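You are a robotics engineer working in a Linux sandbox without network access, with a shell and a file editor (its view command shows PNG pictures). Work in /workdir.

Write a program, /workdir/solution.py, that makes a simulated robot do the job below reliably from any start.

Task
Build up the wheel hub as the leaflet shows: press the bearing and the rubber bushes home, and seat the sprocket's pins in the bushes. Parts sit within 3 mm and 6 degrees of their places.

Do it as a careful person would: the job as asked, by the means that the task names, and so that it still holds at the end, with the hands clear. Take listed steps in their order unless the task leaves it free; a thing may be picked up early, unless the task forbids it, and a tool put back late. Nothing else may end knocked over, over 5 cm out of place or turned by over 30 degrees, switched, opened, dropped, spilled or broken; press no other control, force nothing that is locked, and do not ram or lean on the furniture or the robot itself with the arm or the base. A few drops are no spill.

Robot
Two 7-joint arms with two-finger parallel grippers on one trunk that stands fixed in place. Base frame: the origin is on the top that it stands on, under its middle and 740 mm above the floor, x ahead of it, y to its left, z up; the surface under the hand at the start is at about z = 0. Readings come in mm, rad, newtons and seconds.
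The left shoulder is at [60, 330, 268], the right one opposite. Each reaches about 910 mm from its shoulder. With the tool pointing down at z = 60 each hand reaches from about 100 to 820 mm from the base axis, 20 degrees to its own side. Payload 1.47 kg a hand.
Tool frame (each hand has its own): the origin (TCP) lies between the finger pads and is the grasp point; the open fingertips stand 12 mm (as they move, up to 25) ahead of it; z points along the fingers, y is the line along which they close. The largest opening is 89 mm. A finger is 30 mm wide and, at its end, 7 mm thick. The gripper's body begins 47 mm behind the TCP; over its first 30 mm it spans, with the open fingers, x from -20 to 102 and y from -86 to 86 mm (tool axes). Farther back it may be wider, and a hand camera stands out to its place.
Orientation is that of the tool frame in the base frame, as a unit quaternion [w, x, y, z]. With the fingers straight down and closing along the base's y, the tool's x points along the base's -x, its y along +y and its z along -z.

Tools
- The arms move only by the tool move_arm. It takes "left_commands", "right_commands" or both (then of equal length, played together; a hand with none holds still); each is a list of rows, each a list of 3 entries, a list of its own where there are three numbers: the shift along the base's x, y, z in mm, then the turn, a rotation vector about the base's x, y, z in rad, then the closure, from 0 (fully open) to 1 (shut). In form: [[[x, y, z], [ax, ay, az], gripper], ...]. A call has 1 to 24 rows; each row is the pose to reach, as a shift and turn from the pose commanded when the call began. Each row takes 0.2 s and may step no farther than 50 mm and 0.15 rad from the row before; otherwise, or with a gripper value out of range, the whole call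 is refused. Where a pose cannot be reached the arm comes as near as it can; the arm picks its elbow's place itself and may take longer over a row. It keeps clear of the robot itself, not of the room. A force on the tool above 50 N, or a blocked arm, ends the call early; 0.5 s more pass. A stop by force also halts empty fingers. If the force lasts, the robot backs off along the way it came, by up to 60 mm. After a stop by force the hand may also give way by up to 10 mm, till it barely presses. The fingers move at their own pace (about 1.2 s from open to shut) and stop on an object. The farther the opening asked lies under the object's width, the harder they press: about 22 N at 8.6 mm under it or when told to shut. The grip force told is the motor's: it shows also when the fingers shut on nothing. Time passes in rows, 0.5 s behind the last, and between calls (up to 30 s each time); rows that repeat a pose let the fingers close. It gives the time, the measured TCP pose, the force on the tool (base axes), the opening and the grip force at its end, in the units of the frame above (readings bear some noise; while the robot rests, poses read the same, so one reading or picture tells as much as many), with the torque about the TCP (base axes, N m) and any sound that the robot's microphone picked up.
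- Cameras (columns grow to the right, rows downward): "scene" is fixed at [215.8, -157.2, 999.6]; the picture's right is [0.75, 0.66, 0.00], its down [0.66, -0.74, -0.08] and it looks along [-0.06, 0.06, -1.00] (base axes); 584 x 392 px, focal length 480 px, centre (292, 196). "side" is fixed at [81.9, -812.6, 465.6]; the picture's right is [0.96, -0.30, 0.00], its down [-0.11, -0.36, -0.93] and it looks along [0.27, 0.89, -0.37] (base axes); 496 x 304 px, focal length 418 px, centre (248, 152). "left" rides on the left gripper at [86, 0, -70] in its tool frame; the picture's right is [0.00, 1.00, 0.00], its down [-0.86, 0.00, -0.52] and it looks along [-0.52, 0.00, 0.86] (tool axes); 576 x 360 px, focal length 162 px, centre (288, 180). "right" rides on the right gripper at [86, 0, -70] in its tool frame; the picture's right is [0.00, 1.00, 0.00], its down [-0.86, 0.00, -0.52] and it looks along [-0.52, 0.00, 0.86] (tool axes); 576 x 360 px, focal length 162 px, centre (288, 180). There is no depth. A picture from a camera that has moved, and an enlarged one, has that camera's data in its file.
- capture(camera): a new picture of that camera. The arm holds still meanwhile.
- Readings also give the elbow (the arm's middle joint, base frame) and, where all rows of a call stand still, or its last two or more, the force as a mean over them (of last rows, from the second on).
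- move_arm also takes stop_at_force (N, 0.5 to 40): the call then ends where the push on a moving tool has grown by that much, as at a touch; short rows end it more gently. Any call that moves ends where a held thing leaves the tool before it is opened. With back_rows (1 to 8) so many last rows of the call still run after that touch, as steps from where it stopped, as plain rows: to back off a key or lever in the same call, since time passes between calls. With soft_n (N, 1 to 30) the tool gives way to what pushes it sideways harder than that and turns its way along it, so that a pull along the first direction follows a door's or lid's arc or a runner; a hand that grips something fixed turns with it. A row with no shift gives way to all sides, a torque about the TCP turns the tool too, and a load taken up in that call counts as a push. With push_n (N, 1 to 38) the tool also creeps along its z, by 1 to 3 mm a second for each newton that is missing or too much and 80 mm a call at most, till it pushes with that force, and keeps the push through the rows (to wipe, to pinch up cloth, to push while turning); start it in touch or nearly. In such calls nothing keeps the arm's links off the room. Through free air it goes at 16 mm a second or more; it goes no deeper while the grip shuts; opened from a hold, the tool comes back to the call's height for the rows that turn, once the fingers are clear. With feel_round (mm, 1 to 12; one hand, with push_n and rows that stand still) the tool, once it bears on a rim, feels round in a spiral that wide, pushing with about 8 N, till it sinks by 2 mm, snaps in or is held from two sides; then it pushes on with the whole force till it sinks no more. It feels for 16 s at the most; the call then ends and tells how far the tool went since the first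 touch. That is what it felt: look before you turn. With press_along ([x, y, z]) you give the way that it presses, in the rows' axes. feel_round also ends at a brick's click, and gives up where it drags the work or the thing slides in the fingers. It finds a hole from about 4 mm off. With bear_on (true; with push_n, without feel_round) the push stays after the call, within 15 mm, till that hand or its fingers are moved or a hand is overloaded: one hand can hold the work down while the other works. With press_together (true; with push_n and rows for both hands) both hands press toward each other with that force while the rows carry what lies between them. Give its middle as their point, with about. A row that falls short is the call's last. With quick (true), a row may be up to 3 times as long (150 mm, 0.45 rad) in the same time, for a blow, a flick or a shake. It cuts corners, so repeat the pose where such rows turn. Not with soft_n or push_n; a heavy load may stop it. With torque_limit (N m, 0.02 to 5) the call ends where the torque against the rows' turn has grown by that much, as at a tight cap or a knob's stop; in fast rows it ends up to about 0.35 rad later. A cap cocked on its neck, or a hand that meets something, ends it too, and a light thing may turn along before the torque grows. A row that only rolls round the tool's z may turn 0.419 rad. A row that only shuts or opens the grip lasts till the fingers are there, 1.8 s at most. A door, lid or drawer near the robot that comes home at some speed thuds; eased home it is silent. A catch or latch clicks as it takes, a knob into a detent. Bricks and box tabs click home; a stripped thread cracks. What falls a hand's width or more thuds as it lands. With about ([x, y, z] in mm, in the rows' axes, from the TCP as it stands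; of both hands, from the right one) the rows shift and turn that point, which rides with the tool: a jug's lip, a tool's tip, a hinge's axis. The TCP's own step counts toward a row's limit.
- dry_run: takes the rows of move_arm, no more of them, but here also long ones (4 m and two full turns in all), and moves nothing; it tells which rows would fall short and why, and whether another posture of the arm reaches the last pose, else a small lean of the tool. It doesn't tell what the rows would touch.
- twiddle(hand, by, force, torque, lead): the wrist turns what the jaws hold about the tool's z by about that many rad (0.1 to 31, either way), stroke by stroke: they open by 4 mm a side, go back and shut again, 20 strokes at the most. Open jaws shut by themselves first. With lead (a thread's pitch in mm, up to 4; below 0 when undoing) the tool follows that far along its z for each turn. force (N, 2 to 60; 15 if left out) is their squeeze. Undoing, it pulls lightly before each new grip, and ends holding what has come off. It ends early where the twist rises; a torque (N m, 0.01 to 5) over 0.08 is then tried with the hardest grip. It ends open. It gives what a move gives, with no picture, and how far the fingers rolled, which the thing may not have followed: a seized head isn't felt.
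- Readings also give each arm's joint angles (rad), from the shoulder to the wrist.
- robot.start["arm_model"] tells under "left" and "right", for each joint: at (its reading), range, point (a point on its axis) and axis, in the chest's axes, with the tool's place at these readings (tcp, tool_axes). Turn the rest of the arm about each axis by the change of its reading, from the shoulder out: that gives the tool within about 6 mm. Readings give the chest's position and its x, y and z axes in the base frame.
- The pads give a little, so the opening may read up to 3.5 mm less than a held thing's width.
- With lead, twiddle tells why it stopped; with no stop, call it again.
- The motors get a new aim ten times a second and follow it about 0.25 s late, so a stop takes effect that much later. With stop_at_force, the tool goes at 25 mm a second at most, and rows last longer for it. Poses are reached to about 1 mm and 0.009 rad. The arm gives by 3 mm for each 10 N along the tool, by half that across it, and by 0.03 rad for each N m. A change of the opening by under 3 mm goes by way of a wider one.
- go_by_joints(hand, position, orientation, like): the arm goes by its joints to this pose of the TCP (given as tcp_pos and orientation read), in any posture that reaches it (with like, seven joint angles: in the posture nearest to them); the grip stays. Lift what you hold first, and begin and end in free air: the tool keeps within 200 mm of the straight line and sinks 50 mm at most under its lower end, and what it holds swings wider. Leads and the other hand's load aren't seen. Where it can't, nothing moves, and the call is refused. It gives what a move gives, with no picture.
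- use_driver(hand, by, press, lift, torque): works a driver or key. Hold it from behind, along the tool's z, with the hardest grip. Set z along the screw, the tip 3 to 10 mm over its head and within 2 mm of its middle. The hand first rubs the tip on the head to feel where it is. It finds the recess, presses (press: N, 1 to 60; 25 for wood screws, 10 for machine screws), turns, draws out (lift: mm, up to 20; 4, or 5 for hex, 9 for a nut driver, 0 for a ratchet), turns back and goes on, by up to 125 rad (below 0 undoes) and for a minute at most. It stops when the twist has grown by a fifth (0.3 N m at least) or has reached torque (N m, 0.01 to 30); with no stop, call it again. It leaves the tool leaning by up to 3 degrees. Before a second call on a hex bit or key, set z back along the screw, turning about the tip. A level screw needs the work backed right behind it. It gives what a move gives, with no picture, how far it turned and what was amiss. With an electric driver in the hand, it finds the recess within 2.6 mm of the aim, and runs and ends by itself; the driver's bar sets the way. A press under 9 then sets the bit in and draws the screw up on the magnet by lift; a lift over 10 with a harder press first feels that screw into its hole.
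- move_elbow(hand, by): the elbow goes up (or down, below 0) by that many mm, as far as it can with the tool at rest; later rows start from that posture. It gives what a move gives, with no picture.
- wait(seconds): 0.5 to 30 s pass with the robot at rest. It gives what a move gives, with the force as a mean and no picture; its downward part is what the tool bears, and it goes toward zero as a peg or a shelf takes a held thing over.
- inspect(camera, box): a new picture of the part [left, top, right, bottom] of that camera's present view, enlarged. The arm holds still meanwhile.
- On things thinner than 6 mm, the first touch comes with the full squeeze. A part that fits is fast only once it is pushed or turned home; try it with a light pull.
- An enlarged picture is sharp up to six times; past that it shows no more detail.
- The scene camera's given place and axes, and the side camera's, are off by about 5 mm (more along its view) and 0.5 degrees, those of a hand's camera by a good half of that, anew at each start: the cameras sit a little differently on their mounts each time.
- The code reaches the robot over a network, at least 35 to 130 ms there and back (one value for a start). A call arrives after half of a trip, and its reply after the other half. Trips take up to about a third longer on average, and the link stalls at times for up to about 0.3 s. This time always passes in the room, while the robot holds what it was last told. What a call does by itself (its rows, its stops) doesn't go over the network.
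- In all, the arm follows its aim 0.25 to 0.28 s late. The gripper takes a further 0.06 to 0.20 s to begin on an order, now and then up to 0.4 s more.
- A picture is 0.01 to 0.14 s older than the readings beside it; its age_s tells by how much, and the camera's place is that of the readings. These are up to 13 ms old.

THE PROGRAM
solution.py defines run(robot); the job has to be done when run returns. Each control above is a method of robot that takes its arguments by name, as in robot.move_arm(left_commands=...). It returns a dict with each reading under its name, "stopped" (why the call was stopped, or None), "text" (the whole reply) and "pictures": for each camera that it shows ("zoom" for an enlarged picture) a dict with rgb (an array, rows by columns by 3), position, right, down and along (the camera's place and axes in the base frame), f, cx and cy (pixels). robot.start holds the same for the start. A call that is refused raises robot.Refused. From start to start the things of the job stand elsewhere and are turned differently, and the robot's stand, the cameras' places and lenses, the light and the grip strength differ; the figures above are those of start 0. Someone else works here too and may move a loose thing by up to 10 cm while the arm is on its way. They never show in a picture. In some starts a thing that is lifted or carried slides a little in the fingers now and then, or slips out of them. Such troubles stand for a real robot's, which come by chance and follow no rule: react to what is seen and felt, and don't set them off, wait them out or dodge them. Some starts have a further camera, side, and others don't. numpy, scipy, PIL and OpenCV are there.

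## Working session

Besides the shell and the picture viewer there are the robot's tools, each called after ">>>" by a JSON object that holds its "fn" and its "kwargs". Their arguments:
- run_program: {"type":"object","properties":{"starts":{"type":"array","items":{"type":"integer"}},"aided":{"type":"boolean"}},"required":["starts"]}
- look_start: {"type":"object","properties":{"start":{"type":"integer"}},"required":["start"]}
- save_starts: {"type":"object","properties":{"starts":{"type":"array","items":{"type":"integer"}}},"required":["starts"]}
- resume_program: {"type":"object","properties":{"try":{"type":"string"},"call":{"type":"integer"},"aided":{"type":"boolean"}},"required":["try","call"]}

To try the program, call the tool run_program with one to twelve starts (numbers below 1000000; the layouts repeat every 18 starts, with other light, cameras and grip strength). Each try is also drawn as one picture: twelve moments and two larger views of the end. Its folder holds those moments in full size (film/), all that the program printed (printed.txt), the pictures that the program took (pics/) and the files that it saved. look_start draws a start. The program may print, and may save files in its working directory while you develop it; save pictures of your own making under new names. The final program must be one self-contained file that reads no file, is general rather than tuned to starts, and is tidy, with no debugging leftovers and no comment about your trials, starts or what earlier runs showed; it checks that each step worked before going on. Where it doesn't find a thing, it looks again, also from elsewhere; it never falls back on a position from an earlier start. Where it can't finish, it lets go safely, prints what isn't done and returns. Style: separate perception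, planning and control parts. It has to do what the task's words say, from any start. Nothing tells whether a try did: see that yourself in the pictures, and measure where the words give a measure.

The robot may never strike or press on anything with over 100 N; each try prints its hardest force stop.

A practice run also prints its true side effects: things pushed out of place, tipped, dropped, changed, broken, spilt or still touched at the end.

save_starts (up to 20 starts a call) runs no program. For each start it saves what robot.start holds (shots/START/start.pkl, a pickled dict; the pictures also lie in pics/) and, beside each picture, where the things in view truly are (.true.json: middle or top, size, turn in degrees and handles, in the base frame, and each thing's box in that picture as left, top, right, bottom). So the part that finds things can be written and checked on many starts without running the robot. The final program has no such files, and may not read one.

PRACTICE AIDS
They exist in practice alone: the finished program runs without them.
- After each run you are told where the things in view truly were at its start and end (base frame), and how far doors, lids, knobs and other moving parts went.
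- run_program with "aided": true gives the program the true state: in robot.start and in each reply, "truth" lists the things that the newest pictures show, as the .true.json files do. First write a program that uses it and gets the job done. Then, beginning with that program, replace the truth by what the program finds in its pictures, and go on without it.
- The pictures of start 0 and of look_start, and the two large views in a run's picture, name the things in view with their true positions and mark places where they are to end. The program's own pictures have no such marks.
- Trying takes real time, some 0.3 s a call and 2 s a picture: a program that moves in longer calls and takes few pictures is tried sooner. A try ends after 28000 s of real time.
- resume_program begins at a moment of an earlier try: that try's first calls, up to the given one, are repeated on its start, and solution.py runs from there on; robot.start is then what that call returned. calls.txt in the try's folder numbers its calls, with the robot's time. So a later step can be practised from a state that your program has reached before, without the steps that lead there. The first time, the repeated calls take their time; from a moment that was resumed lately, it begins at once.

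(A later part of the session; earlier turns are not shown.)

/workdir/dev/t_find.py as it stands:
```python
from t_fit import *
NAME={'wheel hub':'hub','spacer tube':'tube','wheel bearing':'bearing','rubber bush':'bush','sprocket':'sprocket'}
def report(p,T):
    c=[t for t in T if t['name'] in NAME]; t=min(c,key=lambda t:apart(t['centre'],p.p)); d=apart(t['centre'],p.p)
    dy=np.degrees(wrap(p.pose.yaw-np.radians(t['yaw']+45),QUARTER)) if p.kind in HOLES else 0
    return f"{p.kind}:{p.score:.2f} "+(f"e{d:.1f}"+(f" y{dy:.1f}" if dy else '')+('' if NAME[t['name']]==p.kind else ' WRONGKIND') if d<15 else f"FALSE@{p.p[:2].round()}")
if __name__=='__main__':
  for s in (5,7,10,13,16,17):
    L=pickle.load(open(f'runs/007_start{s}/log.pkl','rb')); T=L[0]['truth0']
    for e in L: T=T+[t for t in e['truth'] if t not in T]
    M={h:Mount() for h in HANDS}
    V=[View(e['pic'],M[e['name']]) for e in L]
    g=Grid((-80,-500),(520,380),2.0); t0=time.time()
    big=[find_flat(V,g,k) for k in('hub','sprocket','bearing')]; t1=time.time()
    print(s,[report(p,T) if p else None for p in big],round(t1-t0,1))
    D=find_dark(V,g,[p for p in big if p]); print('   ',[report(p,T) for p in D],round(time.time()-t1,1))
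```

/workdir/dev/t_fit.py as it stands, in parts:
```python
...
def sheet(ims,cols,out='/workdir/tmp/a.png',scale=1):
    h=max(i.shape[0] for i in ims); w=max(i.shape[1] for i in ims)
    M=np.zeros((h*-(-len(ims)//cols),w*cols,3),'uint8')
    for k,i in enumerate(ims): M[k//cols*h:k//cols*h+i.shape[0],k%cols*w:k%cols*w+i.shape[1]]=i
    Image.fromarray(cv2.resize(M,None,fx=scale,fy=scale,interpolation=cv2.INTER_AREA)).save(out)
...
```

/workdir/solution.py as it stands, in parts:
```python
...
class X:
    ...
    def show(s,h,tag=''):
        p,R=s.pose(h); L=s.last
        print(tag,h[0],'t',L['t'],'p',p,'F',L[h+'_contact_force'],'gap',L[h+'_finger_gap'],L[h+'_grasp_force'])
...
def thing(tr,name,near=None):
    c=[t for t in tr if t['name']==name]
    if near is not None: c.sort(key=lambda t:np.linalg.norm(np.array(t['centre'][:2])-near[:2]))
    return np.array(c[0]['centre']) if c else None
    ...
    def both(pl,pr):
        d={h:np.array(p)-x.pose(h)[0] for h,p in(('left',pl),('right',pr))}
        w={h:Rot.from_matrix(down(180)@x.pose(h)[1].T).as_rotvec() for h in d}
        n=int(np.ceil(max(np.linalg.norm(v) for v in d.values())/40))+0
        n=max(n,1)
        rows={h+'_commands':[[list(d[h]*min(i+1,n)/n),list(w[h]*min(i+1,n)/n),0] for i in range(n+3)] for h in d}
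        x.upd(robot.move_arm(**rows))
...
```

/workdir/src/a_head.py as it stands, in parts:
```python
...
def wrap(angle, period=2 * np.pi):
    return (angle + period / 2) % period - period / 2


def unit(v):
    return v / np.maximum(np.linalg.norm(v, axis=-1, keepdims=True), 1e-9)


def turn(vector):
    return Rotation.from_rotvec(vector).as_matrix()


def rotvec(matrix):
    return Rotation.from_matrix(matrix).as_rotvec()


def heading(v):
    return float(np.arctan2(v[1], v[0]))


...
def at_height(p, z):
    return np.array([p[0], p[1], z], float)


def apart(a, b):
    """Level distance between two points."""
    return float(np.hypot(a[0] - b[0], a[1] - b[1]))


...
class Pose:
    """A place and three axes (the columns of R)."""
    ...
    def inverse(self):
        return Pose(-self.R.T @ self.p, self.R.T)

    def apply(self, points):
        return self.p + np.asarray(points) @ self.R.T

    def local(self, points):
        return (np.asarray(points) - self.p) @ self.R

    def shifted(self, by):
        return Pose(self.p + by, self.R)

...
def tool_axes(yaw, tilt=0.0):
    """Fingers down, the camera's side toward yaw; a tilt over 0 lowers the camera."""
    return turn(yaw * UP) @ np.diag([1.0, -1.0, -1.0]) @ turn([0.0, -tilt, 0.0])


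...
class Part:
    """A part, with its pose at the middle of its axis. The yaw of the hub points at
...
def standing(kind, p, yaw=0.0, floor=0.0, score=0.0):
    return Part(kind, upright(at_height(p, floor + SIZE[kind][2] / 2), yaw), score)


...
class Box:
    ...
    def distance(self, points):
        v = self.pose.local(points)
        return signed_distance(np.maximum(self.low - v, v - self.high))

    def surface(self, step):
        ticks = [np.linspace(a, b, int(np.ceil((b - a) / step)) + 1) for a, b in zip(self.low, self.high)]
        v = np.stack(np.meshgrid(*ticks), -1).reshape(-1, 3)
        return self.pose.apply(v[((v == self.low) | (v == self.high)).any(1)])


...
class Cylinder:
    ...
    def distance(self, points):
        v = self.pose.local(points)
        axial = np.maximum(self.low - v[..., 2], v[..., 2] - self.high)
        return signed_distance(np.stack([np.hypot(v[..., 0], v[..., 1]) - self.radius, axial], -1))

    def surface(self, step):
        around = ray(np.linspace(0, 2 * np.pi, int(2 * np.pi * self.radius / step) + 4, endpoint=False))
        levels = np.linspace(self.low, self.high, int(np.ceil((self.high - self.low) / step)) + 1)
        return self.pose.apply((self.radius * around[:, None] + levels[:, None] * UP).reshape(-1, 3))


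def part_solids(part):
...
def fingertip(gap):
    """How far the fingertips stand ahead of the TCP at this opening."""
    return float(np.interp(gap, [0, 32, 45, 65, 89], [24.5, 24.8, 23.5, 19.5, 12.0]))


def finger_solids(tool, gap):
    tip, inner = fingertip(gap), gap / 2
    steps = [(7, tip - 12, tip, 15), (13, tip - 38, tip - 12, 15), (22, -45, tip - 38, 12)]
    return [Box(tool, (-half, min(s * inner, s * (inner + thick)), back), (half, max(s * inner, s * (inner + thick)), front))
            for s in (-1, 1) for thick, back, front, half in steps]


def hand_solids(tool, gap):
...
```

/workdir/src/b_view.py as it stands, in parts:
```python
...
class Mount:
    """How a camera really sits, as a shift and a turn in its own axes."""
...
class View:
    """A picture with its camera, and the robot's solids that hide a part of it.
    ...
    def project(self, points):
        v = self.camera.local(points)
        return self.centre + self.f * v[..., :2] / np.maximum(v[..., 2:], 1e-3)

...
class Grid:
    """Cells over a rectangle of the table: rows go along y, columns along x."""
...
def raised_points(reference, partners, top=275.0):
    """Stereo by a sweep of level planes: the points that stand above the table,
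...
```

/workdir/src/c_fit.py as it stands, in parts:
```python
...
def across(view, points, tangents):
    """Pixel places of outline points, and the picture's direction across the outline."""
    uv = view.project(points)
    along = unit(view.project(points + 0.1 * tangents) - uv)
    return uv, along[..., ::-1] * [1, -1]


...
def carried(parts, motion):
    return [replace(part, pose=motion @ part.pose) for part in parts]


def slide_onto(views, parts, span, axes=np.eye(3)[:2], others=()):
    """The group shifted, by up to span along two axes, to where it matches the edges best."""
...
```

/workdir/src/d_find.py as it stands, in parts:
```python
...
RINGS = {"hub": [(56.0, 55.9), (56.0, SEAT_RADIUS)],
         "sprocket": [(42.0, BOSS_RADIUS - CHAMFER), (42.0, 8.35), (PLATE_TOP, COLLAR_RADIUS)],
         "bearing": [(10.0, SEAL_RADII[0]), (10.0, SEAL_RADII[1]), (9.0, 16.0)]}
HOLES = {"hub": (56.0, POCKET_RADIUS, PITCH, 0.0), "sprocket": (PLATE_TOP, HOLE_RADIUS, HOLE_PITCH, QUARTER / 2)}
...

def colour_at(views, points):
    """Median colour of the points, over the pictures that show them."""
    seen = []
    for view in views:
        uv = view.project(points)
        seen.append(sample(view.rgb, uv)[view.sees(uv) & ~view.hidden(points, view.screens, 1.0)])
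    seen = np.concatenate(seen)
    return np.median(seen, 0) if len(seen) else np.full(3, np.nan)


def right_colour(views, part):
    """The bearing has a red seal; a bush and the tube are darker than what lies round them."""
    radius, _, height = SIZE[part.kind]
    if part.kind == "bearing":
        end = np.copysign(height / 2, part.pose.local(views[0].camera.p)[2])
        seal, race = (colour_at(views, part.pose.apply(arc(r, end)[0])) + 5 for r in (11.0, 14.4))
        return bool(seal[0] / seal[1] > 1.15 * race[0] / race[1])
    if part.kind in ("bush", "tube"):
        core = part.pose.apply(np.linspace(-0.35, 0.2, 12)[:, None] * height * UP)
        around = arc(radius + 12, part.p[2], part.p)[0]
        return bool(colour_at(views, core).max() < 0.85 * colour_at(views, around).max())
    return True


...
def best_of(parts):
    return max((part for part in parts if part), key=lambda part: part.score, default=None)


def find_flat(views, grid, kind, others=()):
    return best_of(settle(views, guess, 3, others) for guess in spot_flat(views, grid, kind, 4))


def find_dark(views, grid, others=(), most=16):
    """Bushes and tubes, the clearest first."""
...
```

View /workdir/tmp/a.png

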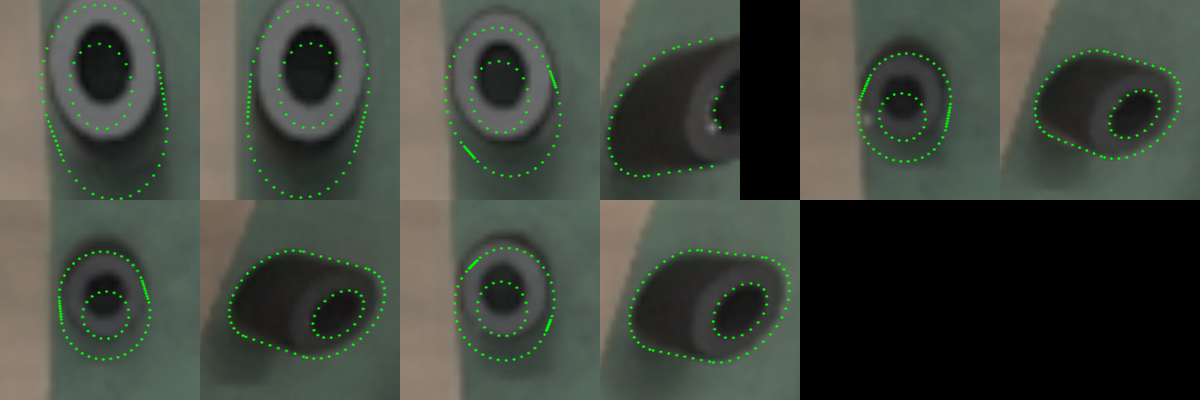

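```bash
cd /workdir; python3 - <<'E'
import json,glob,pickle
import numpy as np
np.set_printoptions(precision=2,suppress=True,linewidth=200)
seen={}
for s in range(18):
    for f in glob.glob(f'shots/{s}/pics/*.true.json'):
        d=json.load(open(f)); d=d if isinstance(d,list) else d.get('things',d)
        for t in d:
            c=t.get('centre') or t.get('middle') or t.get('top')
            if t['size'][2]>70 and 'leaflet' not in t['name']: seen.setdefault(t['name'],set()).add((s if s in(6,10,13) else 0,tuple(c),tuple(t['size'])))
for k,v in seen.items(): print(k,sorted(v))
for s in range(18):
    S=pickle.load(open(f'shots/{s}/start.pkl','rb'))
    print(s,[(np.array(S[h+'_tcp_pos']).round(),np.array(S[h+'_joint angles'])[[2,6]]) for h in('left','right')], list(S['pictures']))
E
```

```text
rusty spring [(0, (415.0, 285.0, 59.0), (36.0, 34.0, 118.0)), (6, (415.0, 235.0, 59.0), (36.0, 34.0, 118.0)), (10, (365.0, 135.0, 59.0), (36.0, 34.0, 118.0)), (13, (415.0, 185.0, 59.0), (36.0, 34.0, 118.0))]
blue shroud [(0, (330.0, 285.0, 39.0), (44.0, 44.0, 78.0)), (6, (330.0, 235.0, 39.0), (44.0, 44.0, 78.0)), (10, (280.0, 135.0, 39.0), (44.0, 44.0, 78.0)), (13, (330.0, 185.0, 39.0), (44.0, 44.0, 78.0))]
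new spring [(0, (385.0, 370.0, 59.0), (36.0, 34.0, 118.0)), (6, (385.0, 320.0, 59.0), (36.0, 34.0, 118.0)), (10, (335.0, 220.0, 59.0), (36.0, 34.0, 118.0))]
carburettor body [(0, (209.0, -540.0, 38.0), (90.0, 60.0, 76.0)), (10, (159.0, -690.0, 38.0), (90.0, 60.0, 76.0)), (13, (209.0, -640.0, 38.0), (90.0, 60.0, 76.0))]
0 [(array([378., 102., 317.]), array([-0.21, -2.46])), (array([ 369., -280.,  343.]), array([-0.69, -2.43]))] ['scene', 'right', 'left', 'side']
1 [(array([383.,  81., 328.]), array([ 0.01, -2.49])), (array([ 407., -219.,  302.]), array([-0.81, -2.41]))] ['scene', 'right', 'left', 'side']
2 [(array([370., 128., 351.]), array([-0.39, -2.42])), (array([ 423., -187.,  289.]), array([-0.86, -2.43]))] ['scene', 'right', 'left', 'side']
3 [(array([380.,  96., 323.]), array([-0.02, -2.5 ])), (array([ 389., -251.,  287.]), array([-0.78, -2.41]))] ['scene', 'right', 'left', 'side']
4 [(array([415., 206., 316.]), array([-0.27, -2.71])), (array([ 362., -150.,  343.]), array([-0.38, -2.43]))] ['scene', 'right', 'left', 'side']
5 [(array([384.,  74., 361.]), array([-0.02, -2.47])), (array([ 326., -218.,  359.]), array([-0.43, -2.41]))] ['scene', 'right', 'left', 'side']
6 [(array([386.,  65., 303.]), array([-0.11, -2.44])), (array([ 376., -270.,  297.]), array([-0.74, -2.42]))] ['scene', 'right', 'left', 'side']
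7 [(array([380.,  93., 336.]), array([-0.18, -2.46])), (array([ 473., -424.,  287.]), array([0.78, 2.75]))] ['scene', 'right', 'left', 'side']
8 [(array([377., 106., 336.]), array([-0.13, -2.49])), (array([ 390., -249.,  305.]), array([-0.76, -2.42]))] ['scene', 'right', 'left', 'side']
9 [(array([387.,  59., 283.]), array([ 0.12, -2.47])), (array([ 382., -261.,  349.]), array([-0.71, -2.43]))] ['scene', 'right', 'left', 'side']
10 [(array([457., -72., 237.]), array([ 0.11, -2.33])), (array([ 421., -501.,  261.]), array([0.78, 2.46]))] ['scene', 'right', 'left', 'side']
11 [(array([384.,  76., 328.]), array([-0.03, -2.47])), (array([ 362., -289.,  324.]), array([-0.69, -2.43]))] ['scene', 'right', 'left', 'side']
12 [(array([374., 115., 304.]), array([-0.38, -2.42])), (array([ 391., -248.,  312.]), array([-0.75, -2.42]))] ['scene', 'right', 'left', 'side']
13 [(array([384., -77., 326.]), array([ 0.06, -2.24])), (array([ 387., -415.,  283.]), array([0.59, 2.57]))] ['scene', 'right', 'left', 'side']
14 [(array([451., 104., 259.]), array([ 0.06, -2.62])), (array([ 393., -245.,  317.]), array([-0.75, -2.42]))] ['scene', 'right', 'left', 'side']
15 [(array([359., 157., 325.]), array([-0.42, -2.41])), (array([ 354., -167.,  332.]), array([-0.43, -2.41]))] ['scene', 'right', 'left', 'side']
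16 [(array([390.,  41., 333.]), array([ 0.14, -2.44])), (array([ 419., -331.,  262.]), array([0.81, 2.72]))] ['scene', 'right', 'left', 'side']
17 [(array([465., 448., 332.]), array([0.96, 2.59])), (array([528., -82., 359.]), array([ 0.52, -2.58]))] ['scene', 'right', 'left', 'side']
```

```bash
cd /workdir; python3 - <<'E'
import sys; sys.path.insert(0,'dev')
from t_find import *
ims=[]
for s in (10,13,17):
    S=pickle.load(open(f'shots/{s}/start.pkl','rb'))
    v=View(S['pictures']['side'],Mount()); im=cv2.resize(v.rgb.astype('uint8'),None,fx=1.5,fy=1.5,interpolation=cv2.INTER_CUBIC)
    x,y={10:(245,300),13:(295,350),17:(295,450)}[s]
    for z in (0,100,200,300,400):
        u=v.project(np.array([x,y,z]))*1.5; cv2.circle(im,tuple(u.astype(int)),2,(0,255,0),-1)
    ims.append(im)
sheet(ims,2)
E
```

```text
(no output)
```

View /workdir/tmp/a.png

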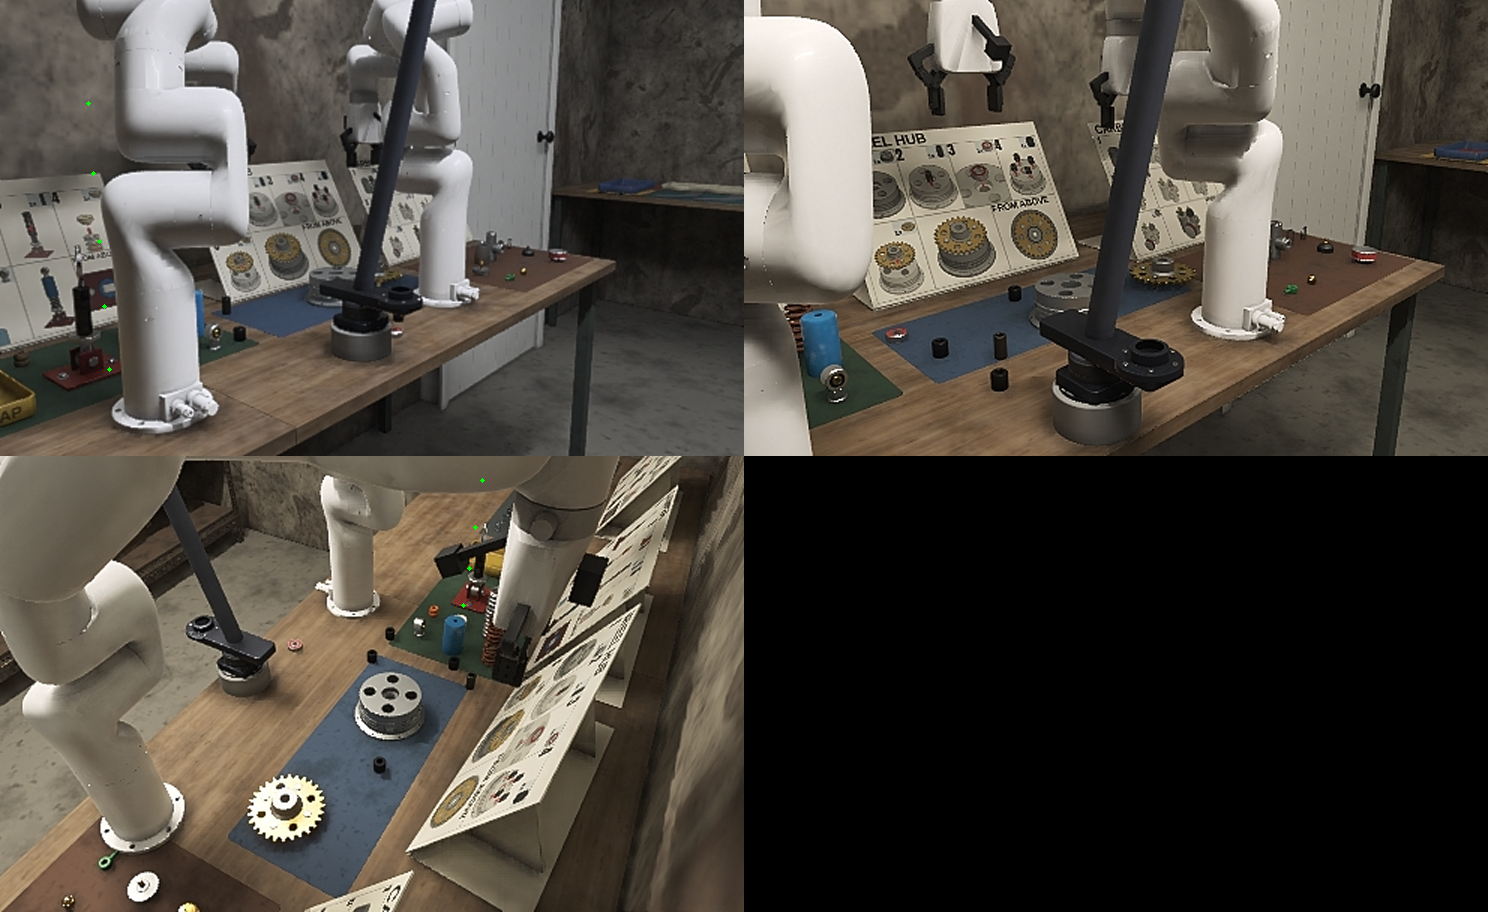

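```bash
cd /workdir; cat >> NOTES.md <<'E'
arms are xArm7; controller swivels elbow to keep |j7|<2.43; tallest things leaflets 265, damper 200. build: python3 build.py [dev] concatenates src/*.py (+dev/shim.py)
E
cat > src/e_plan.py <<'E'


# ======================================================================================
# Planning
# ======================================================================================

SIDE = {"left": 1.0, "right": -1.0}
FULL_GAP = 89.0
SAFE_HEIGHT = 340.0     # of the TCP, over everything that stands on the bench
MOST_ROLL = 2.3         # of the last joint; beyond it the elbow swings out
GRIP_DEPTH = {"tube": 12.0, "bearing": 6.0, "bush": 11.0, "sprocket": 15.0}     # fingertips under the top
STANDOFF = 50.0         # from which a part is looked at before it is taken


@dataclass(frozen=True)
class Aim:
    """A pose of the tool in which the fingers close along a level line."""
    p: np.ndarray
    yaw: float
    tilt: float = 0.0

    @classmethod
    def of(cls, pose):
        yaw = heading(pose.R[:, 1]) + QUARTER
        return cls(pose.p, yaw, float(np.arctan2(-pose.R[:, 2] @ ray(yaw), -pose.R[2, 2])))

    @property
    def pose(self):
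        return Pose(self.p, tool_axes(self.yaw, self.tilt))

    def back(self, by):
        return replace(self, p=self.p - by * self.pose.R[:, 2])

    def at(self, z):
        return replace(self, p=at_height(self.p, z))

    def arm_heading(self, hand):
        return heading(self.back(150).p - SHOULDER[hand])

    def roll(self, hand):
        """How far the hand is turned from the plane of its arm."""
        return wrap(self.yaw - self.arm_heading(hand))

    def within_roll(self, hand):
        """The same pose, with the yaw counted the way that the last joint can turn."""
        return replace(self, yaw=self.arm_heading(hand) + self.roll(hand))


@dataclass(frozen=True)
class Load:
    """A part in the hand, with its pose in the tool's frame."""
    kind: str
    pose: Pose

    def at(self, tool):
        return Part(self.kind, tool @ self.pose)


def grip_width(kind):
    return 2 * (BOSS_RADIUS if kind == "sprocket" else SIZE[kind][0])


@lru_cache(maxsize=None)
def hand_surface(gap):
    solids = hand_solids(ORIGIN, gap)
    return np.concatenate([solid.surface(6 if k < 6 else 12) for k, solid in enumerate(solids)])


class Scene:
    """What is known of the bench: the hub with what sits in it, the loose parts, and
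    everything else as a cloud of points."""

    def __init__(self):
        self.hub = None
        self.seated = []        # poses in the hub's frame
        self.loose = []
        self.cloud = np.zeros((0, 3))
        self.tree = None

    def assembly(self):
        return [self.hub, *carried(self.seated, self.hub.pose)]

    def parts(self):
        return self.loose + (self.assembly() if self.hub else [])

    def map_obstacles(self, points):
        """Keep the raised points that are neither the robot's nor a part's."""
        for solid in POST:
            points = points[solid.distance(points) > 15]
        for shoulder in SHOULDER.values():
            points = points[np.hypot(*(points - shoulder)[:, :2].T) > np.interp(points[:, 2], [120, 220], [85, 170])]
        cells, counts = np.unique(np.round(points / 5).astype(int), axis=0, return_counts=True)
        self.cloud = 5.0 * cells[counts > 1]
        self.explain(self.parts())

    def explain(self, parts):
        """Take the points of these parts out of the cloud, and stand the rest on the table."""
        for part in parts:
            for solid in part_solids(part):
                self.cloud = self.cloud[solid.distance(self.cloud) > 14]
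        columns = [self.cloud - drop * UP for drop in range(0, 280, 10)]
        points = np.unique(np.concatenate([column[column[:, 2] > 0] for column in columns]), axis=0)
        self.tree = cKDTree(points) if len(points) else None

    def room(self, tool, gap, load=None, touching=()):
        """How much nearer the hand and its load could safely come to anything, up to 30 mm.
        Parts that they are meant to touch don't count."""
        points = tool.apply(hand_surface(int(round(gap))))
        room = points[np.abs(tool.local(points)[:, 2]) > 30, 2].min() - 8
        if load:
            points = np.concatenate([points] + [solid.surface(8) for solid in part_solids(load.at(tool))])
        if self.tree:
            room = min(room, self.tree.query(points, distance_upper_bound=45)[0].min() - 12)
        solids = [(solid, 6) for solid in POST + ARM_BASES]
        solids += [(solid, 3) for part in self.parts() if all(apart(part.p, other.p) > 1 for other in touching)
                   for solid in part_solids(part)]
        for solid, margin in solids:
            if solid.distance(tool.p) < 220:
                room = min(room, solid.distance(points).min() - margin)
        return float(min(room, 30.0))


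def cramped(room):
    """Cost of having only this much room."""
    return max(0.0, 20 - room) / 8 + (10 - 2 * room if room < 0 else 0.0)


def awkward(hand, aim):
    """Cost of a posture: a wrist near its stop, a folded or stretched arm, a reach across."""
    reach = apart(aim.back(150).p, SHOULDER[hand])
    return (8 * max(0.0, abs(aim.roll(hand)) - MOST_ROLL + 0.3) + 0.1 * abs(aim.roll(hand))
            + max(0.0, 220 - reach) / 25 + max(0.0, reach - 560) / 40 + max(0.0, -SIDE[hand] * aim.p[1]) / 250)


def grip_aim(part, yaw, tilt):
    """The tool round a part that stands or lies, with the fingers clear of what it rests on."""
    radius, _, height = SIZE[part.kind]
    axes = tool_axes(yaw, tilt)
    half = radius if part.lying else height / 2
    depth = radius + 7 if part.lying else GRIP_DEPTH[part.kind]
    corner = part.p[2] + half - depth - 6 * abs(np.sin(tilt))
    lowest_side = np.sign(tilt) * 15
    pad = np.array([np.sign(tilt) * 6, 0, fingertip(grip_width(part.kind))])
    aim = Aim(part.p - axes @ pad, yaw, tilt)
    lowest = aim.pose.apply([lowest_side, 0, pad[2]])[2]
    return replace(aim, p=aim.p + (max(corner, part.p[2] - half + 2.5) - lowest) * UP)


def grasps(scene, part):
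    """Ways to take a standing part, as (cost, hand, aim, opening), the cheapest first."""
    options = []
    for tilt in np.radians([0, 15, -15, 28, -28, -42] if part.kind != "sprocket" else [0]):
        for yaw in np.radians(np.arange(0, 360, 15)):
            aim = grip_aim(part, yaw, tilt)
            for spare in (22, 10):
                gap = grip_width(part.kind) + spare
                room = min(scene.room(aim.back(by).pose, gap, touching=[part]) for by in (0, STANDOFF))
                cost = cramped(room) + (4 + 2 * abs(tilt) if tilt else 0) + (22 - spare) / 15
                options += [(cost + awkward(hand, aim), hand, aim, gap) for hand in HANDS]
                if room > 8:
                    break
        if min(option[0] for option in options) < 4:
            break
    return sorted(options, key=lambda option: option[0])


def best_yaw(scene, hand, p, gap, yaws, near, touching=(), lift=40.0):
    """Of some yaws, that in which the hand has room to come down to p."""
    def cost(aim):
        room = min(scene.room(aim.back(by).pose, gap, touching=touching) for by in (0, lift))
        return cramped(room) + awkward(hand, aim) + 0.3 * abs(aim.within_roll(hand).yaw - near)

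    return min((Aim(p, yaw) for yaw in yaws), key=cost).within_roll(hand)


def calibration_aims(scene, hand):
    """Three poses over the hub, turned well apart, from which the camera sees it whole."""
    p = at_height(scene.hub.p, 140)
    rolls = np.linspace(-2.1, 2.1, 15)
    aims = [Aim(p, Aim(p, 0.0).arm_heading(hand) + roll) for roll in rolls]
    costs = [cramped(scene.room(aim.pose, FULL_GAP)) + awkward(hand, aim) for aim in aims]
    triples = [(a, b, c) for a in range(15) for b in range(a + 2, 15) for c in range(b + 2, 15)]
    best = min(triples, key=lambda t: sum(costs[k] for k in t) + 3 * np.linalg.norm(ray(rolls[list(t)]).mean(0)))
    return [aims[k] for k in best]


def trace(hand, corners, step=40.0, swing=0.13):
    """Poses from corner to corner, a row apart, that keep away from the arm's own foot."""
    poses = []
    for a, b in zip(corners, corners[1:]):
        nearest = min(230.0, apart(a.p, SHOULDER[hand]), apart(b.p, SHOULDER[hand]))
        length = max(np.linalg.norm(b.p - a.p) / step, np.hypot(b.yaw - a.yaw, b.tilt - a.tilt) / swing)
        shares = np.linspace(0, 1, 101)
        out = a.p + shares[:, None] * (b.p - a.p) - SHOULDER[hand]
        out[:, :2] *= np.maximum(1, nearest / np.hypot(*out[:, :2].T))[:, None]
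        rows = np.r_[0, np.maximum(np.linalg.norm(np.diff(out, axis=0), axis=1) / step, length / 100).cumsum()]
        for share in np.interp(np.linspace(0, rows[-1], int(np.ceil(rows[-1] - 0.01)) + 1), rows, shares)[1:]:
            p = SHOULDER[hand] + [np.interp(share, shares, column) for column in out.T]
            poses.append(Aim(p, a.yaw + share * (b.yaw - a.yaw), a.tilt + share * (b.tilt - a.tilt)).pose)
    return poses or [corners[-1].pose]


def route(scene, hand, start, goal, gap, load=None):
    """Corners of a way to the goal that keeps clear of everything, and its least room."""
    goal = goal.within_roll(hand)
    low, high = sorted((start.p[2], goal.p[2]))
    heights = [z for z in (high, high + 30, high + 70, high + 130) if z < SAFE_HEIGHT] + [max(high, SAFE_HEIGHT)]
    middle = np.array([190.0, (start.p[1] + goal.p[1]) / 2 * 0.7, 0.0])
    wanted = min(15.0, *(scene.room(aim.pose, gap, load) for aim in (start, goal))) - 1
    best, best_room = None, -np.inf
    for z in heights:
        a, b = start.at(z), goal.at(z)
        ways = [[a, b], [a, replace(a, p=b.p), b], [a, replace(b, p=a.p), b],
                [a, replace(a, p=at_height(middle, z)), replace(b, p=at_height(middle, z)), b]]
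        for way in ways:
            corners, room = [start, *way, goal], np.inf
            for pose in trace(hand, corners, 22.0, 0.18):
                room = min(room, scene.room(pose, gap, load))
                if room <= best_room:
                    break
            if room > best_room:
                best, best_room = corners, room
            if best_room >= wanted:
                return best, best_room
    return best, best_room


def survey_stations(shift):
    """Poses of both hands for the pictures of the whole bench, in groups of three for stereo."""
    groups = []
    for x, forward in ((395, -50), (100, 50)):
        group = []
        for dx, dy in ((0, 0), (forward, 0), (forward, 50)):
            aims = {}
            for hand, y in (("left", 100), ("right", -130 if x < 200 else -170)):
                yaw = -SIDE[hand] * np.radians(150)
                camera = np.array([x + dx, y + SIDE[hand] * dy, SAFE_HEIGHT]) + np.array(shift) * [1, SIDE[hand], 1]
                aims[hand] = Aim(camera - 86 * ray(yaw), yaw)
            group.append(aims)
        groups.append(group)
    return groups


def parking(hand):
    return Aim(np.array([300.0, SIDE[hand] * 500, SAFE_HEIGHT + 20]), -SIDE[hand] * 0.6)


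def slot(hub, kind, pocket=0):
    """The part where it belongs, in the hub's frame."""
    place = PITCH * ray(pocket * QUARTER) if kind == "bush" else np.zeros(3)
    return standing(kind, place, floor=HOME[kind] - hub.p[2])


def free_spot(scene, hand, near, kind):
    """A place on the table with room all round it, where the hand can work."""
    def cost(p):
        aim = Aim(at_height(p, 35), 0.0)
        aim = replace(aim, yaw=aim.arm_heading(hand))
        gaps = [solid.distance(at_height(p, 5)) for solid in POST[:1] + ARM_BASES]
        gaps += [solid.distance(at_height(p, 5)) for part in scene.parts() for solid in part_solids(part)]
        if scene.tree:
            gaps.append(scene.tree.query(at_height(p, 20))[0] - 15)
        return max(0.0, 80 + SIZE[kind][0] - min(gaps)) / 10 + awkward(hand, aim) + apart(p, near) / 200

    places = Grid((130, -330), (340, 230), 15.0).points().reshape(-1, 3)
    return min(places, key=cost)
E
cat > src/f_arms.py <<'E'


# ======================================================================================
# Control: the arms and their cameras
# ======================================================================================

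class Setback(Exception):
    """A step didn't work out; it can be tried again."""


class Dropped(Setback):
    """The part has left the fingers."""


class Arms:
    """The robot's calls, in terms of poses."""

    def __init__(self, robot):
        self.robot = robot
        self.reading = robot.start
        self.opening = {hand: self.gap(hand) for hand in HANDS}
        self.load = dict.fromkeys(HANDS)
        self.mount = {hand: Mount() for hand in HANDS}
        self.lens = {}
        self.sounds = []

    def pose(self, hand):
        w, x, y, z = self.reading[hand + "_orientation"]
        return Pose(np.array(self.reading[hand + "_tcp_pos"], float), Rotation.from_quat([x, y, z, w]).as_matrix())

    def aim(self, hand):
        """The present pose, with the yaw counted as the last joint has turned."""
        aim = Aim.of(self.pose(hand))
        turned = aim.arm_heading(hand) + SIDE[hand] * self.reading[hand + "_joint angles"][6]
        return replace(aim, yaw=turned + wrap(aim.yaw - turned))

    def gap(self, hand):
        return float(self.reading[hand + "_finger_gap"])

    def push(self, hand):
        return float(self.reading[hand + "_contact_force"][2])

    def rows(self, hand, poses, base):
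        closure = float(np.clip(1 - self.opening[hand] / FULL_GAP, 0, 1))
        return [[(pose.p - base.p).tolist(), rotvec(pose.R @ base.R.T).tolist(), closure] for pose in poses]

    def send(self, commands, **options):
        """One call; gives why it was stopped, if it was."""
        self.reading = self.robot.move_arm(**{hand + "_commands": rows for hand, rows in commands.items()}, **options)
        if self.reading.get("heard"):
            self.sounds.append(str(self.reading["heard"]))
        for hand in HANDS:
            load = self.load[hand]
            if load and (self.gap(hand) < 0.5 * grip_width(load.kind) or "left the" in str(self.reading["stopped"])):
                self.load[hand] = None
                raise Dropped(f"the {load.kind} slipped out of the {hand} hand")
        return self.reading["stopped"]

    def follow(self, paths, rest=2, **options):
        """Run through poses that are a row apart, with one hand or both."""
        count = max(len(path) for path in paths.values()) + rest
        paths = {hand: path + [path[-1]] * (count - len(path)) for hand, path in paths.items()}
        bases = {hand: self.pose(hand) for hand in paths}
        for first in range(0, count, 22):
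            pieces = {hand: path[first:first + 22] for hand, path in paths.items()}
            stopped = self.send({hand: self.rows(hand, pieces[hand], bases[hand]) for hand in paths}, **options)
            if stopped:
                return stopped
            bases = {hand: piece[-1] for hand, piece in pieces.items()}
        return None

    def line(self, hand, goal, step=30.0, rest=2, **options):
        """Straight to a pose nearby."""
        start = self.pose(hand)
        shift, swing = goal.p - start.p, rotvec(goal.R @ start.R.T)
        count = int(max(np.linalg.norm(shift) / step, np.linalg.norm(swing) / 0.12)) + 1
        poses = [Pose(start.p + share * shift, turn(share * swing) @ start.R) for share in np.linspace(0, 1, count + 1)[1:]]
        return self.follow({hand: poses}, rest, **options)

    def settle(self, hand, goal, within=0.35):
        """To a pose nearby, corrected till the hand is really there."""
        for attempt in range(4):
            stopped = self.line(hand, goal, 12.0, rest=1 if attempt else 2)
            now = self.pose(hand)
            if stopped or (apart(now.p, goal.p) < within and abs(now.p[2] - goal.p[2]) < 1.0):
                break
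        if stopped or np.linalg.norm(now.p - goal.p) > 4:
            raise Setback(f"the {hand} hand didn't get to its place")

    def feel_to(self, hand, goal, force, step=4.0):
        """Slowly to a pose, till something is touched; tells whether it was."""
        return bool(self.line(hand, goal, step, rest=1, stop_at_force=force))

    def bear_down(self, hand, force, rows=5, **options):
        self.send({hand: self.rows(hand, [ORIGIN] * rows, ORIGIN)}, push_n=force, **options)

    def fingers(self, hand, opening):
        self.opening[hand] = opening
        self.send({hand: self.rows(hand, [ORIGIN] * 2, ORIGIN)})

    def reaches(self, hand, corners):
        """Whether the arm could go by these corners."""
        poses = trace(hand, corners, 120.0, 0.6)[-24:]
        try:
            reply = self.robot.dry_run(**{hand + "_commands": self.rows(hand, poses, self.pose(hand))})
        except self.robot.Refused:
            return False
        return not any("fall short" in key and value for key, value in reply.items())

    def whole_view(self, hand):
        """The hand camera's picture at the start, with the camera's pose in the tool's frame."""
        if hand not in self.lens:
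            view = View(self.robot.capture(camera=hand)["pictures"][hand], self.mount[hand])
            self.lens[hand] = view, self.pose(hand).inverse() @ view.given
        return self.lens[hand]

    def picture(self, hand, box):
        """An enlarged picture of a box, given in shares of the hand camera's view."""
        whole, in_tool = self.whole_view(hand)
        pixels = np.round(np.array(box) * np.tile(whole.size, 2)).astype(int).tolist()
        view = View(self.robot.inspect(camera=hand, box=pixels)["pictures"]["zoom"], self.mount[hand])
        view.tool = view.given @ in_tool.inverse()
        view.screens += finger_solids(view.tool, self.gap(hand))
        return view

    def look(self, hand, point, radius):
        """An enlarged picture of what lies within radius of a point."""
        whole, in_tool = self.whole_view(hand)
        camera = self.pose(hand) @ in_tool
        v = camera.local(point + radius * np.r_[ray(np.arange(12) * np.pi / 6), [UP / 3, -UP / 3]])
        shares = (whole.centre + whole.f * v[:, :2] / np.maximum(v[:, 2:], 10)) / whole.size
        low, high = np.clip(shares.min(0), 0, 1), np.clip(shares.max(0), 0, 1)
        half = np.clip((high - low).max(), 1 / 6, 1) / 2
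        middle = np.clip((low + high) / 2, half, 1 - half)
        return self.picture(hand, np.r_[middle - half, middle + half])
E
cat > src/g_job.py <<'E'


# ======================================================================================
# Control: the job
# ======================================================================================

STEPS = ["tube", "bearing", "bush", "bush", "bush", "bush", "sprocket"]     # the leaflet's order
ATTEMPTS = 7
DOWNWARD = (0.236, 0.0, 0.764, 0.528)       # the piece of a hand camera's view that is under it
BENCH = ((-90, -520), (540, 400))
ALL_YAWS = np.radians(np.arange(0, 360, 15))


class Job:
    def __init__(self, robot):
        self.arms = Arms(robot)
        self.scene = Scene()
        self.surveys = 0
        self.hand = None        # the hand that is at work, while the other is parked

    # ---- getting about

    def rise(self, hand):
        """Out of the work and up to the safe height."""
        aim = self.arms.aim(hand)
        if aim.p[2] < SAFE_HEIGHT - 5:
            clear = aim.back(40) if abs(aim.tilt) > 0.1 else aim
            self.arms.follow({hand: trace(hand, [aim, clear, clear.at(SAFE_HEIGHT)])}, rest=0)

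    def fly(self, goals):
        """Both hands, or one, at the safe height."""
        paths = {hand: trace(hand, [self.arms.aim(hand), goal.within_roll(hand)]) for hand, goal in goals.items()}
        if self.arms.follow(paths, rest=3):
            raise Setback("an arm was stopped on its way")

    def take_over(self, hand):
        if hand != self.hand:
            other = HANDS[1 - HANDS.index(hand)]
            self.rise(other)
            self.fly({other: parking(other)})
            self.hand = hand

    def travel(self, hand, goal, opening=None):
        load = self.arms.load[hand]
        if opening is not None:
            self.arms.opening[hand] = opening
        gap = grip_width(load.kind) if load else max(self.arms.opening[hand], self.arms.gap(hand))
        corners, _ = route(self.scene, hand, self.arms.aim(hand), goal, gap, load)
        if self.arms.follow({hand: trace(hand, corners, 25.0 if load else 40.0)}, rest=3):
            raise Setback(f"the {hand} arm was stopped on its way")
        if np.linalg.norm(self.arms.pose(hand).p - goal.p) > 15:
            raise Setback(f"the {hand} arm fell short")

    # ---- looking

    def survey(self):
        """Look over the whole bench with both hands; each time from a little elsewhere."""
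        arms, scene = self.arms, self.scene
        shift = [(0, 0, 0), (-30, 60, 30), (40, -20, 60), (0, 140, 60)][self.surveys % 4]
        self.surveys += 1
        self.hand = None
        for hand in HANDS:
            self.rise(hand)
            arms.opening[hand] = FULL_GAP
        stereo = []
        for group in survey_stations(shift):
            shots = []
            for goals in group:
                self.fly(goals)
                shots.append([arms.picture(hand, DOWNWARD) for hand in HANDS])
            stereo += [(middle, [first, last]) for first, middle, last in zip(*shots)]
        views = [view for reference, partners in stereo for view in (reference, *partners)]
        clouds = [(reference, raised_points(reference, partners)) for reference, partners in stereo]
        grid = Grid(*BENCH, 2.0)
        scene.loose = []
        if not self.locate_hub(views, grid):
            raise Setback("the hub wasn't found")
        scene.map_obstacles(np.concatenate([view.camera.apply(points) for view, points in clouds]))
        for hand in HANDS:
            if not arms.mount[hand].measured:
                self.calibrate(hand)
        scene.loose = find_parts(views, grid, scene.assembly())
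        scene.map_obstacles(np.concatenate([view.camera.apply(points) for view, points in clouds]))

    def locate_hub(self, views, grid):
        """Search pictures for the hub; what sits in it tells which way it is turned."""
        hub = find_flat(views, grid, "hub")
        if hub:
            turns = [Pose(hub.p, turn(k * QUARTER * UP) @ hub.pose.R) for k in range(4)]
            fits = [fit(views, [Part("hub", pose), *carried(self.scene.seated, pose)]) for pose in turns]
            self.scene.hub = best_of(fits)
        return bool(hub)

    def see_hub(self, hand):
        """Measure the hub from where the hand is, and find it anew if it has been moved."""
        arms, scene = self.arms, self.scene
        load = arms.load[hand]
        view = arms.look(hand, at_height(scene.hub.p, HUB_TOP), 66)
        others = [load.at(view.tool)] if load else []
        hub = fit([view], slide_onto([view], scene.assembly(), 10, others=others), others=others)
        if hub.score > 0.6:
            scene.hub = hub
            return view
        self.search_round(hand, scene.hub.p, self.locate_hub, "hub")
        return None

    def search_round(self, hand, place, locate, name):
        """Look about a place from higher up, with a function that tells whether it found its thing."""
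        views = []
        for height, offset in ((215, 40), (260, -30)):
            yaw = best_yaw(self.scene, hand, at_height(place, height), FULL_GAP, ALL_YAWS, self.arms.aim(hand).yaw).yaw
            self.travel(hand, Aim(at_height(place - offset * ray(yaw), height), yaw))
            views.append(self.arms.picture(hand, (0.17, 0.0, 0.83, 0.66)))
        if not locate(views, Grid(place - 190, place + 190, 2.0)):
            raise Setback(f"the {name} isn't where it was")

    def calibrate(self, hand):
        """Find how the hand's camera sits, from pictures of the hub taken all round it."""
        arms, scene = self.arms, self.scene
        self.take_over(hand)
        for _ in range(3):
            views = []
            aims = calibration_aims(scene, hand)
            for aim in sorted(aims, key=lambda aim: -SIDE[hand] * aim.yaw, reverse=True):
                self.travel(hand, aim, FULL_GAP)
                views.append(self.see_hub(hand))
                if not views[-1]:
                    break
            else:
                mount = arms.mount[hand]
                hub = fit(views, scene.assembly(), mount=mount, reaches=(7, 5, 3, 2, 1.2, 0.7))
                if min(fit([view], [hub], reaches=()).score for view in views) > 0.6:
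                    scene.hub, mount.measured = hub, True
                    return
                mount.offset = np.zeros(6)
        raise Setback(f"the {hand} camera couldn't be calibrated")

    def see_load(self, hand, views=()):
        """Measure how the part sits in the fingers."""
        arms = self.arms
        load = arms.load[hand]
        view = arms.look(hand, load.at(arms.pose(hand)).p, SIZE[load.kind][0] + 14)
        part = fit_in_hand([view, *views], load.at(view.tool), view.tool)
        if part.score < 0.35:
            raise Setback(f"the {load.kind} can't be made out in the hand")
        arms.load[hand] = Load(load.kind, view.tool.inverse() @ part.pose)

    # ---- handling

    def choose(self, kind):
        """The part to take next: of the clearest, the one nearest to the hand at work."""
        needed = STEPS[len(self.scene.seated):].count(kind)
        parts = sorted((part for part in self.scene.loose if part.kind == kind), key=lambda part: -part.score)[:needed]
        return max(parts, key=lambda part: SIDE[self.hand or "left"] * part.p[1], default=None)

    def plan_grasp(self, part):
        options = grasps(self.scene, part)
        hands = sorted(HANDS, key=lambda hand: min(cost for cost, h, _, _ in options if h == hand) - 0.6 * (hand == self.hand))
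        for hand in hands:
            ways = [(aim, gap) for cost, h, aim, gap in options if h == hand and cost < 20][:25]
            if ways:
                self.take_over(hand)
            for aim, gap in ways:
                aim = aim.within_roll(hand)
                start, over = self.arms.aim(hand), aim.back(STANDOFF)
                height = max(start.p[2], over.p[2] + 60)
                if self.arms.reaches(hand, [start, start.at(height), over.at(height), over, aim]):
                    return hand, aim, gap
        raise Setback(f"neither hand can take the {part.kind}")

    def pick(self, part):
        """Take a loose part; gives the hand that holds it."""
        arms, scene = self.arms, self.scene
        hand, aim, gap = self.plan_grasp(part)
        self.travel(hand, aim.back(STANDOFF), gap)
        view = arms.look(hand, part.p, SIZE[part.kind][0] + 22)
        scene.loose.remove(part)
        seen = confirm([view], part)
        if seen:
            scene.loose.append(seen)
        if not seen or seen.kind != part.kind:
            raise Setback(f"the {part.kind} isn't where it was")
        aim = grip_aim(seen, aim.yaw, aim.tilt)
        arms.settle(hand, aim.back(STANDOFF - 15).pose, 0.6)
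        if arms.feel_to(hand, aim.pose, 6):
            arms.line(hand, aim.back(STANDOFF).pose)
            raise Setback(f"the fingers met something on their way to the {part.kind}")
        arms.settle(hand, aim.pose, 0.7)
        arms.fingers(hand, 0.0)
        scene.loose.remove(seen)
        if abs(arms.gap(hand) - grip_width(part.kind) + 0.8) > 3:
            arms.fingers(hand, gap)
            arms.line(hand, aim.back(STANDOFF).pose)
            raise Setback(f"the fingers didn't close on the {part.kind}")
        in_hand = arms.pose(hand).inverse() @ seen.pose
        arms.load[hand] = Load(part.kind, Pose(in_hand.p * [1, 0, 1], in_hand.R))
        arms.line(hand, aim.back(STANDOFF).pose, 15.0, rest=0)
        return hand

    def put_down(self, hand):
        """Stand the held part on a free spot of the table."""
        arms, scene = self.arms, self.scene
        load = arms.load[hand]
        spot = standing(load.kind, free_spot(scene, hand, arms.pose(hand).p, load.kind))
        tilt = Aim.of(arms.pose(hand)).tilt
        aims = [Aim(spot.p - tool_axes(yaw, tilt) @ load.pose.p, yaw, tilt) for yaw in ALL_YAWS]
        gap = grip_width(load.kind) + 16
        aim = min(aims, key=lambda aim: cramped(scene.room(aim.pose, gap)) + awkward(hand, aim)
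                  + 0.3 * abs(aim.within_roll(hand).yaw - arms.aim(hand).yaw))
        self.travel(hand, aim.at(aim.p[2] + 25))
        arms.feel_to(hand, aim.at(aim.p[2] + 3).pose, 3)
        arms.feel_to(hand, aim.at(aim.p[2] - 3).pose, 2, step=0.8)
        part = load.at(arms.pose(hand))
        arms.load[hand] = None
        arms.fingers(hand, gap)
        arms.line(hand, aim.back(STANDOFF).pose, 15.0, rest=0)
        scene.loose.append(standing(load.kind, part.p, part.pose.yaw, score=1.0))

    def hover(self, hand, target):
        """Bring the held part over its place in the hub, and measure both."""
        arms, scene = self.arms, self.scene
        for _ in range(3):
            load = arms.load[hand]
            home = carried([target], scene.hub.pose)[0]
            over = RIM[load.kind] if load.kind == "sprocket" else HUB_TOP
            yaws = ALL_YAWS
            if load.kind == "sprocket":
                lead = load.at(Aim(np.zeros(3), 0.0).pose).pose.yaw
                yaws = home.pose.yaw - lead + QUARTER * np.arange(4)
            lowest = at_height(home.p, max(home.p[2] + load.pose.p[2], HUB_TOP + fingertip(20)))
            aim = best_yaw(scene, hand, lowest, grip_width(load.kind) + 10, yaws, arms.aim(hand).yaw, scene.assembly())
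            aim = aim.at(over + 28 + SIZE[load.kind][2] / 2 + load.pose.p[2])
            aside = 80 * ray(aim.yaw) if load.kind == "sprocket" else 0
            self.travel(hand, replace(aim, p=aim.p - aside))
            if self.see_hub(hand) and apart(carried([target], scene.hub.pose)[0].p, home.p) < 15:
                if load.kind == "sprocket":
                    self.travel(hand, aim)
                self.see_load(hand)
                return
        raise Setback("the hub couldn't be measured")

    def insert(self, hand, target):
        """Lower the held part into its place as far as the fingers allow, and let go."""
        arms = self.arms
        load = arms.load[hand]
        kind, half = load.kind, SIZE[load.kind][2] / 2
        home = carried([target], self.scene.hub.pose)[0]
        lined_up = line_up(arms.pose(hand), load, home)

        def with_foot_at(z):
            return lined_up.shifted((z - HOME[kind]) * UP)

        def foot():
            return load.at(arms.pose(hand)).p[2] - half

        tips = lined_up.apply([[x, 0, fingertip(grip_width(kind))] for x in (-15, 15)])[:, 2].min()
        deepest = HOME[kind] + max(0.0, HUB_TOP + 1.5 - tips)
        entered = min(RIM[kind] - 1.5, max(deepest + 2.5, RIM[kind] - 7))
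        arms.settle(hand, with_foot_at(max(RIM[kind], HUB_TOP) + 6))
        arms.feel_to(hand, with_foot_at(deepest), 4, step=2.0)
        if foot() > entered:
            arms.bear_down(hand, 5, rows=8)
        if foot() > entered:
            arms.bear_down(hand, 6, feel_round=3)
        if foot() > entered:
            arms.line(hand, with_foot_at(max(RIM[kind], HUB_TOP) + 25), 10.0)
            raise Setback(f"the {kind} didn't go in")
        if kind == "sprocket" and foot() > HOME[kind] + 1.5:
            arms.bear_down(hand, 6, rows=10)
        arms.load[hand] = None
        arms.fingers(hand, grip_width(kind) + 12)
        arms.line(hand, arms.pose(hand).shifted(32 * UP), 15.0, rest=0)

    def press_home(self, hand, target):
        """Press on the part with the shut fingertips; it is home when its top is where it belongs."""
        arms = self.arms
        home = carried([target], self.scene.hub.pose)[0]
        top = home.p[2] + SIZE[home.kind][2] / 2
        aim = Aim(at_height(home.p, top + fingertip(0)), arms.aim(hand).yaw)
        arms.fingers(hand, 0.0)
        arms.settle(hand, aim.back(16).pose, 0.6)
        arms.sounds.clear()
        touched = arms.feel_to(hand, aim.back(-4).pose, 5, step=2.0)
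        for force in (14, 26):
            if touched:
                arms.bear_down(hand, force, rows=6)
            proud = arms.pose(hand).p[2] - aim.p[2]
            if abs(proud) < 1.5 and (arms.sounds or home.kind == "sprocket"):
                break
        arms.line(hand, aim.back(45).pose, 15.0)
        if not touched or abs(proud) > 1.5:
            raise Setback(f"the {home.kind} isn't home")

    def next_slot(self, kind):
        pocket = sum(part.kind == "bush" for part in self.scene.seated)
        return slot(self.scene.hub, kind, pocket)

    def mount_part(self, kind):
        arms, scene = self.arms, self.scene
        hand = self.hand if self.hand and arms.load[self.hand] else None
        while not hand:
            if not scene.hub or not self.choose(kind):
                self.survey()
            part = self.choose(kind)
            if not part:
                raise Setback(f"no {kind} was found")
            hand = self.pick(part)
            if abs(arms.aim(hand).tilt) > 0.1:
                self.put_down(hand)
                hand = None
        target = self.next_slot(kind)
        self.hover(hand, target)
        self.insert(hand, target)
        if kind != "tube":
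            self.press_home(hand, target)
        scene.seated.append(target)

    def finish(self):
        for hand in HANDS:
            if self.arms.load[hand]:
                self.put_down(hand)
            self.rise(hand)

    def work(self):
        """Do the steps in their order; gives those that aren't done."""
        for done, kind in enumerate(STEPS):
            for _ in range(ATTEMPTS):
                try:
                    self.mount_part(kind)
                    break
                except Setback as setback:
                    print(f"{kind}: {setback}")
            else:
                return STEPS[done:]
        return []


def run(robot):
    job = Job(robot)
    undone = job.work()
    job.finish()
    print("Not done: " + ", ".join(undone) if undone else "The hub is built up.")
E
python3 - <<'E'
s=open('/workdir/src/d_find.py').read()
s=s.replace('''        return bool(colour_at(views, core).max() < 0.85 * colour_at(views, around).max())''','''        return bool(colour_at(views, core, 20).max() < 0.85 * colour_at(views, around).max())''')
s=s.replace('''def colour_at(views, points):
    """Median colour of the points, over the pictures that show them."""''','''def colour_at(views, points, percentile=50):
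    """The colour of the points, over the pictures that show them."""''')
s=s.replace("np.median(seen, 0) if","np.percentile(seen, percentile, 0) if")
s+='''

def find_parts(views, grid, assembly):
    """All the loose parts that the pictures show."""
    parts = []
    for kind in ("sprocket", "bearing"):
        if all(part.kind != kind for part in assembly):
            parts += filter(None, [find_flat(views, grid, kind, assembly + parts)])
    return parts + find_dark(views, grid, assembly + parts)


def confirm(views, part):
    """A part seen again from near by; a dark one may prove to be of the other kind."""
    kinds = ("bush", "tube") if part.kind in ("bush", "tube") else (part.kind,)
    return best_of(settle(views, standing(kind, part.p, part.pose.yaw), 12) for kind in kinds)


def fit_in_hand(views, part, tool):
    """The fingers centre a part and square it to their pads, but it may slide and swing between them."""
    if part.kind != "sprocket":
        return fit(views, slide_onto(views, [part], 4, tool.R.T[[0, 2]]), (3, 0.3, 1.5, 0, 0.1, 0), tool.R)
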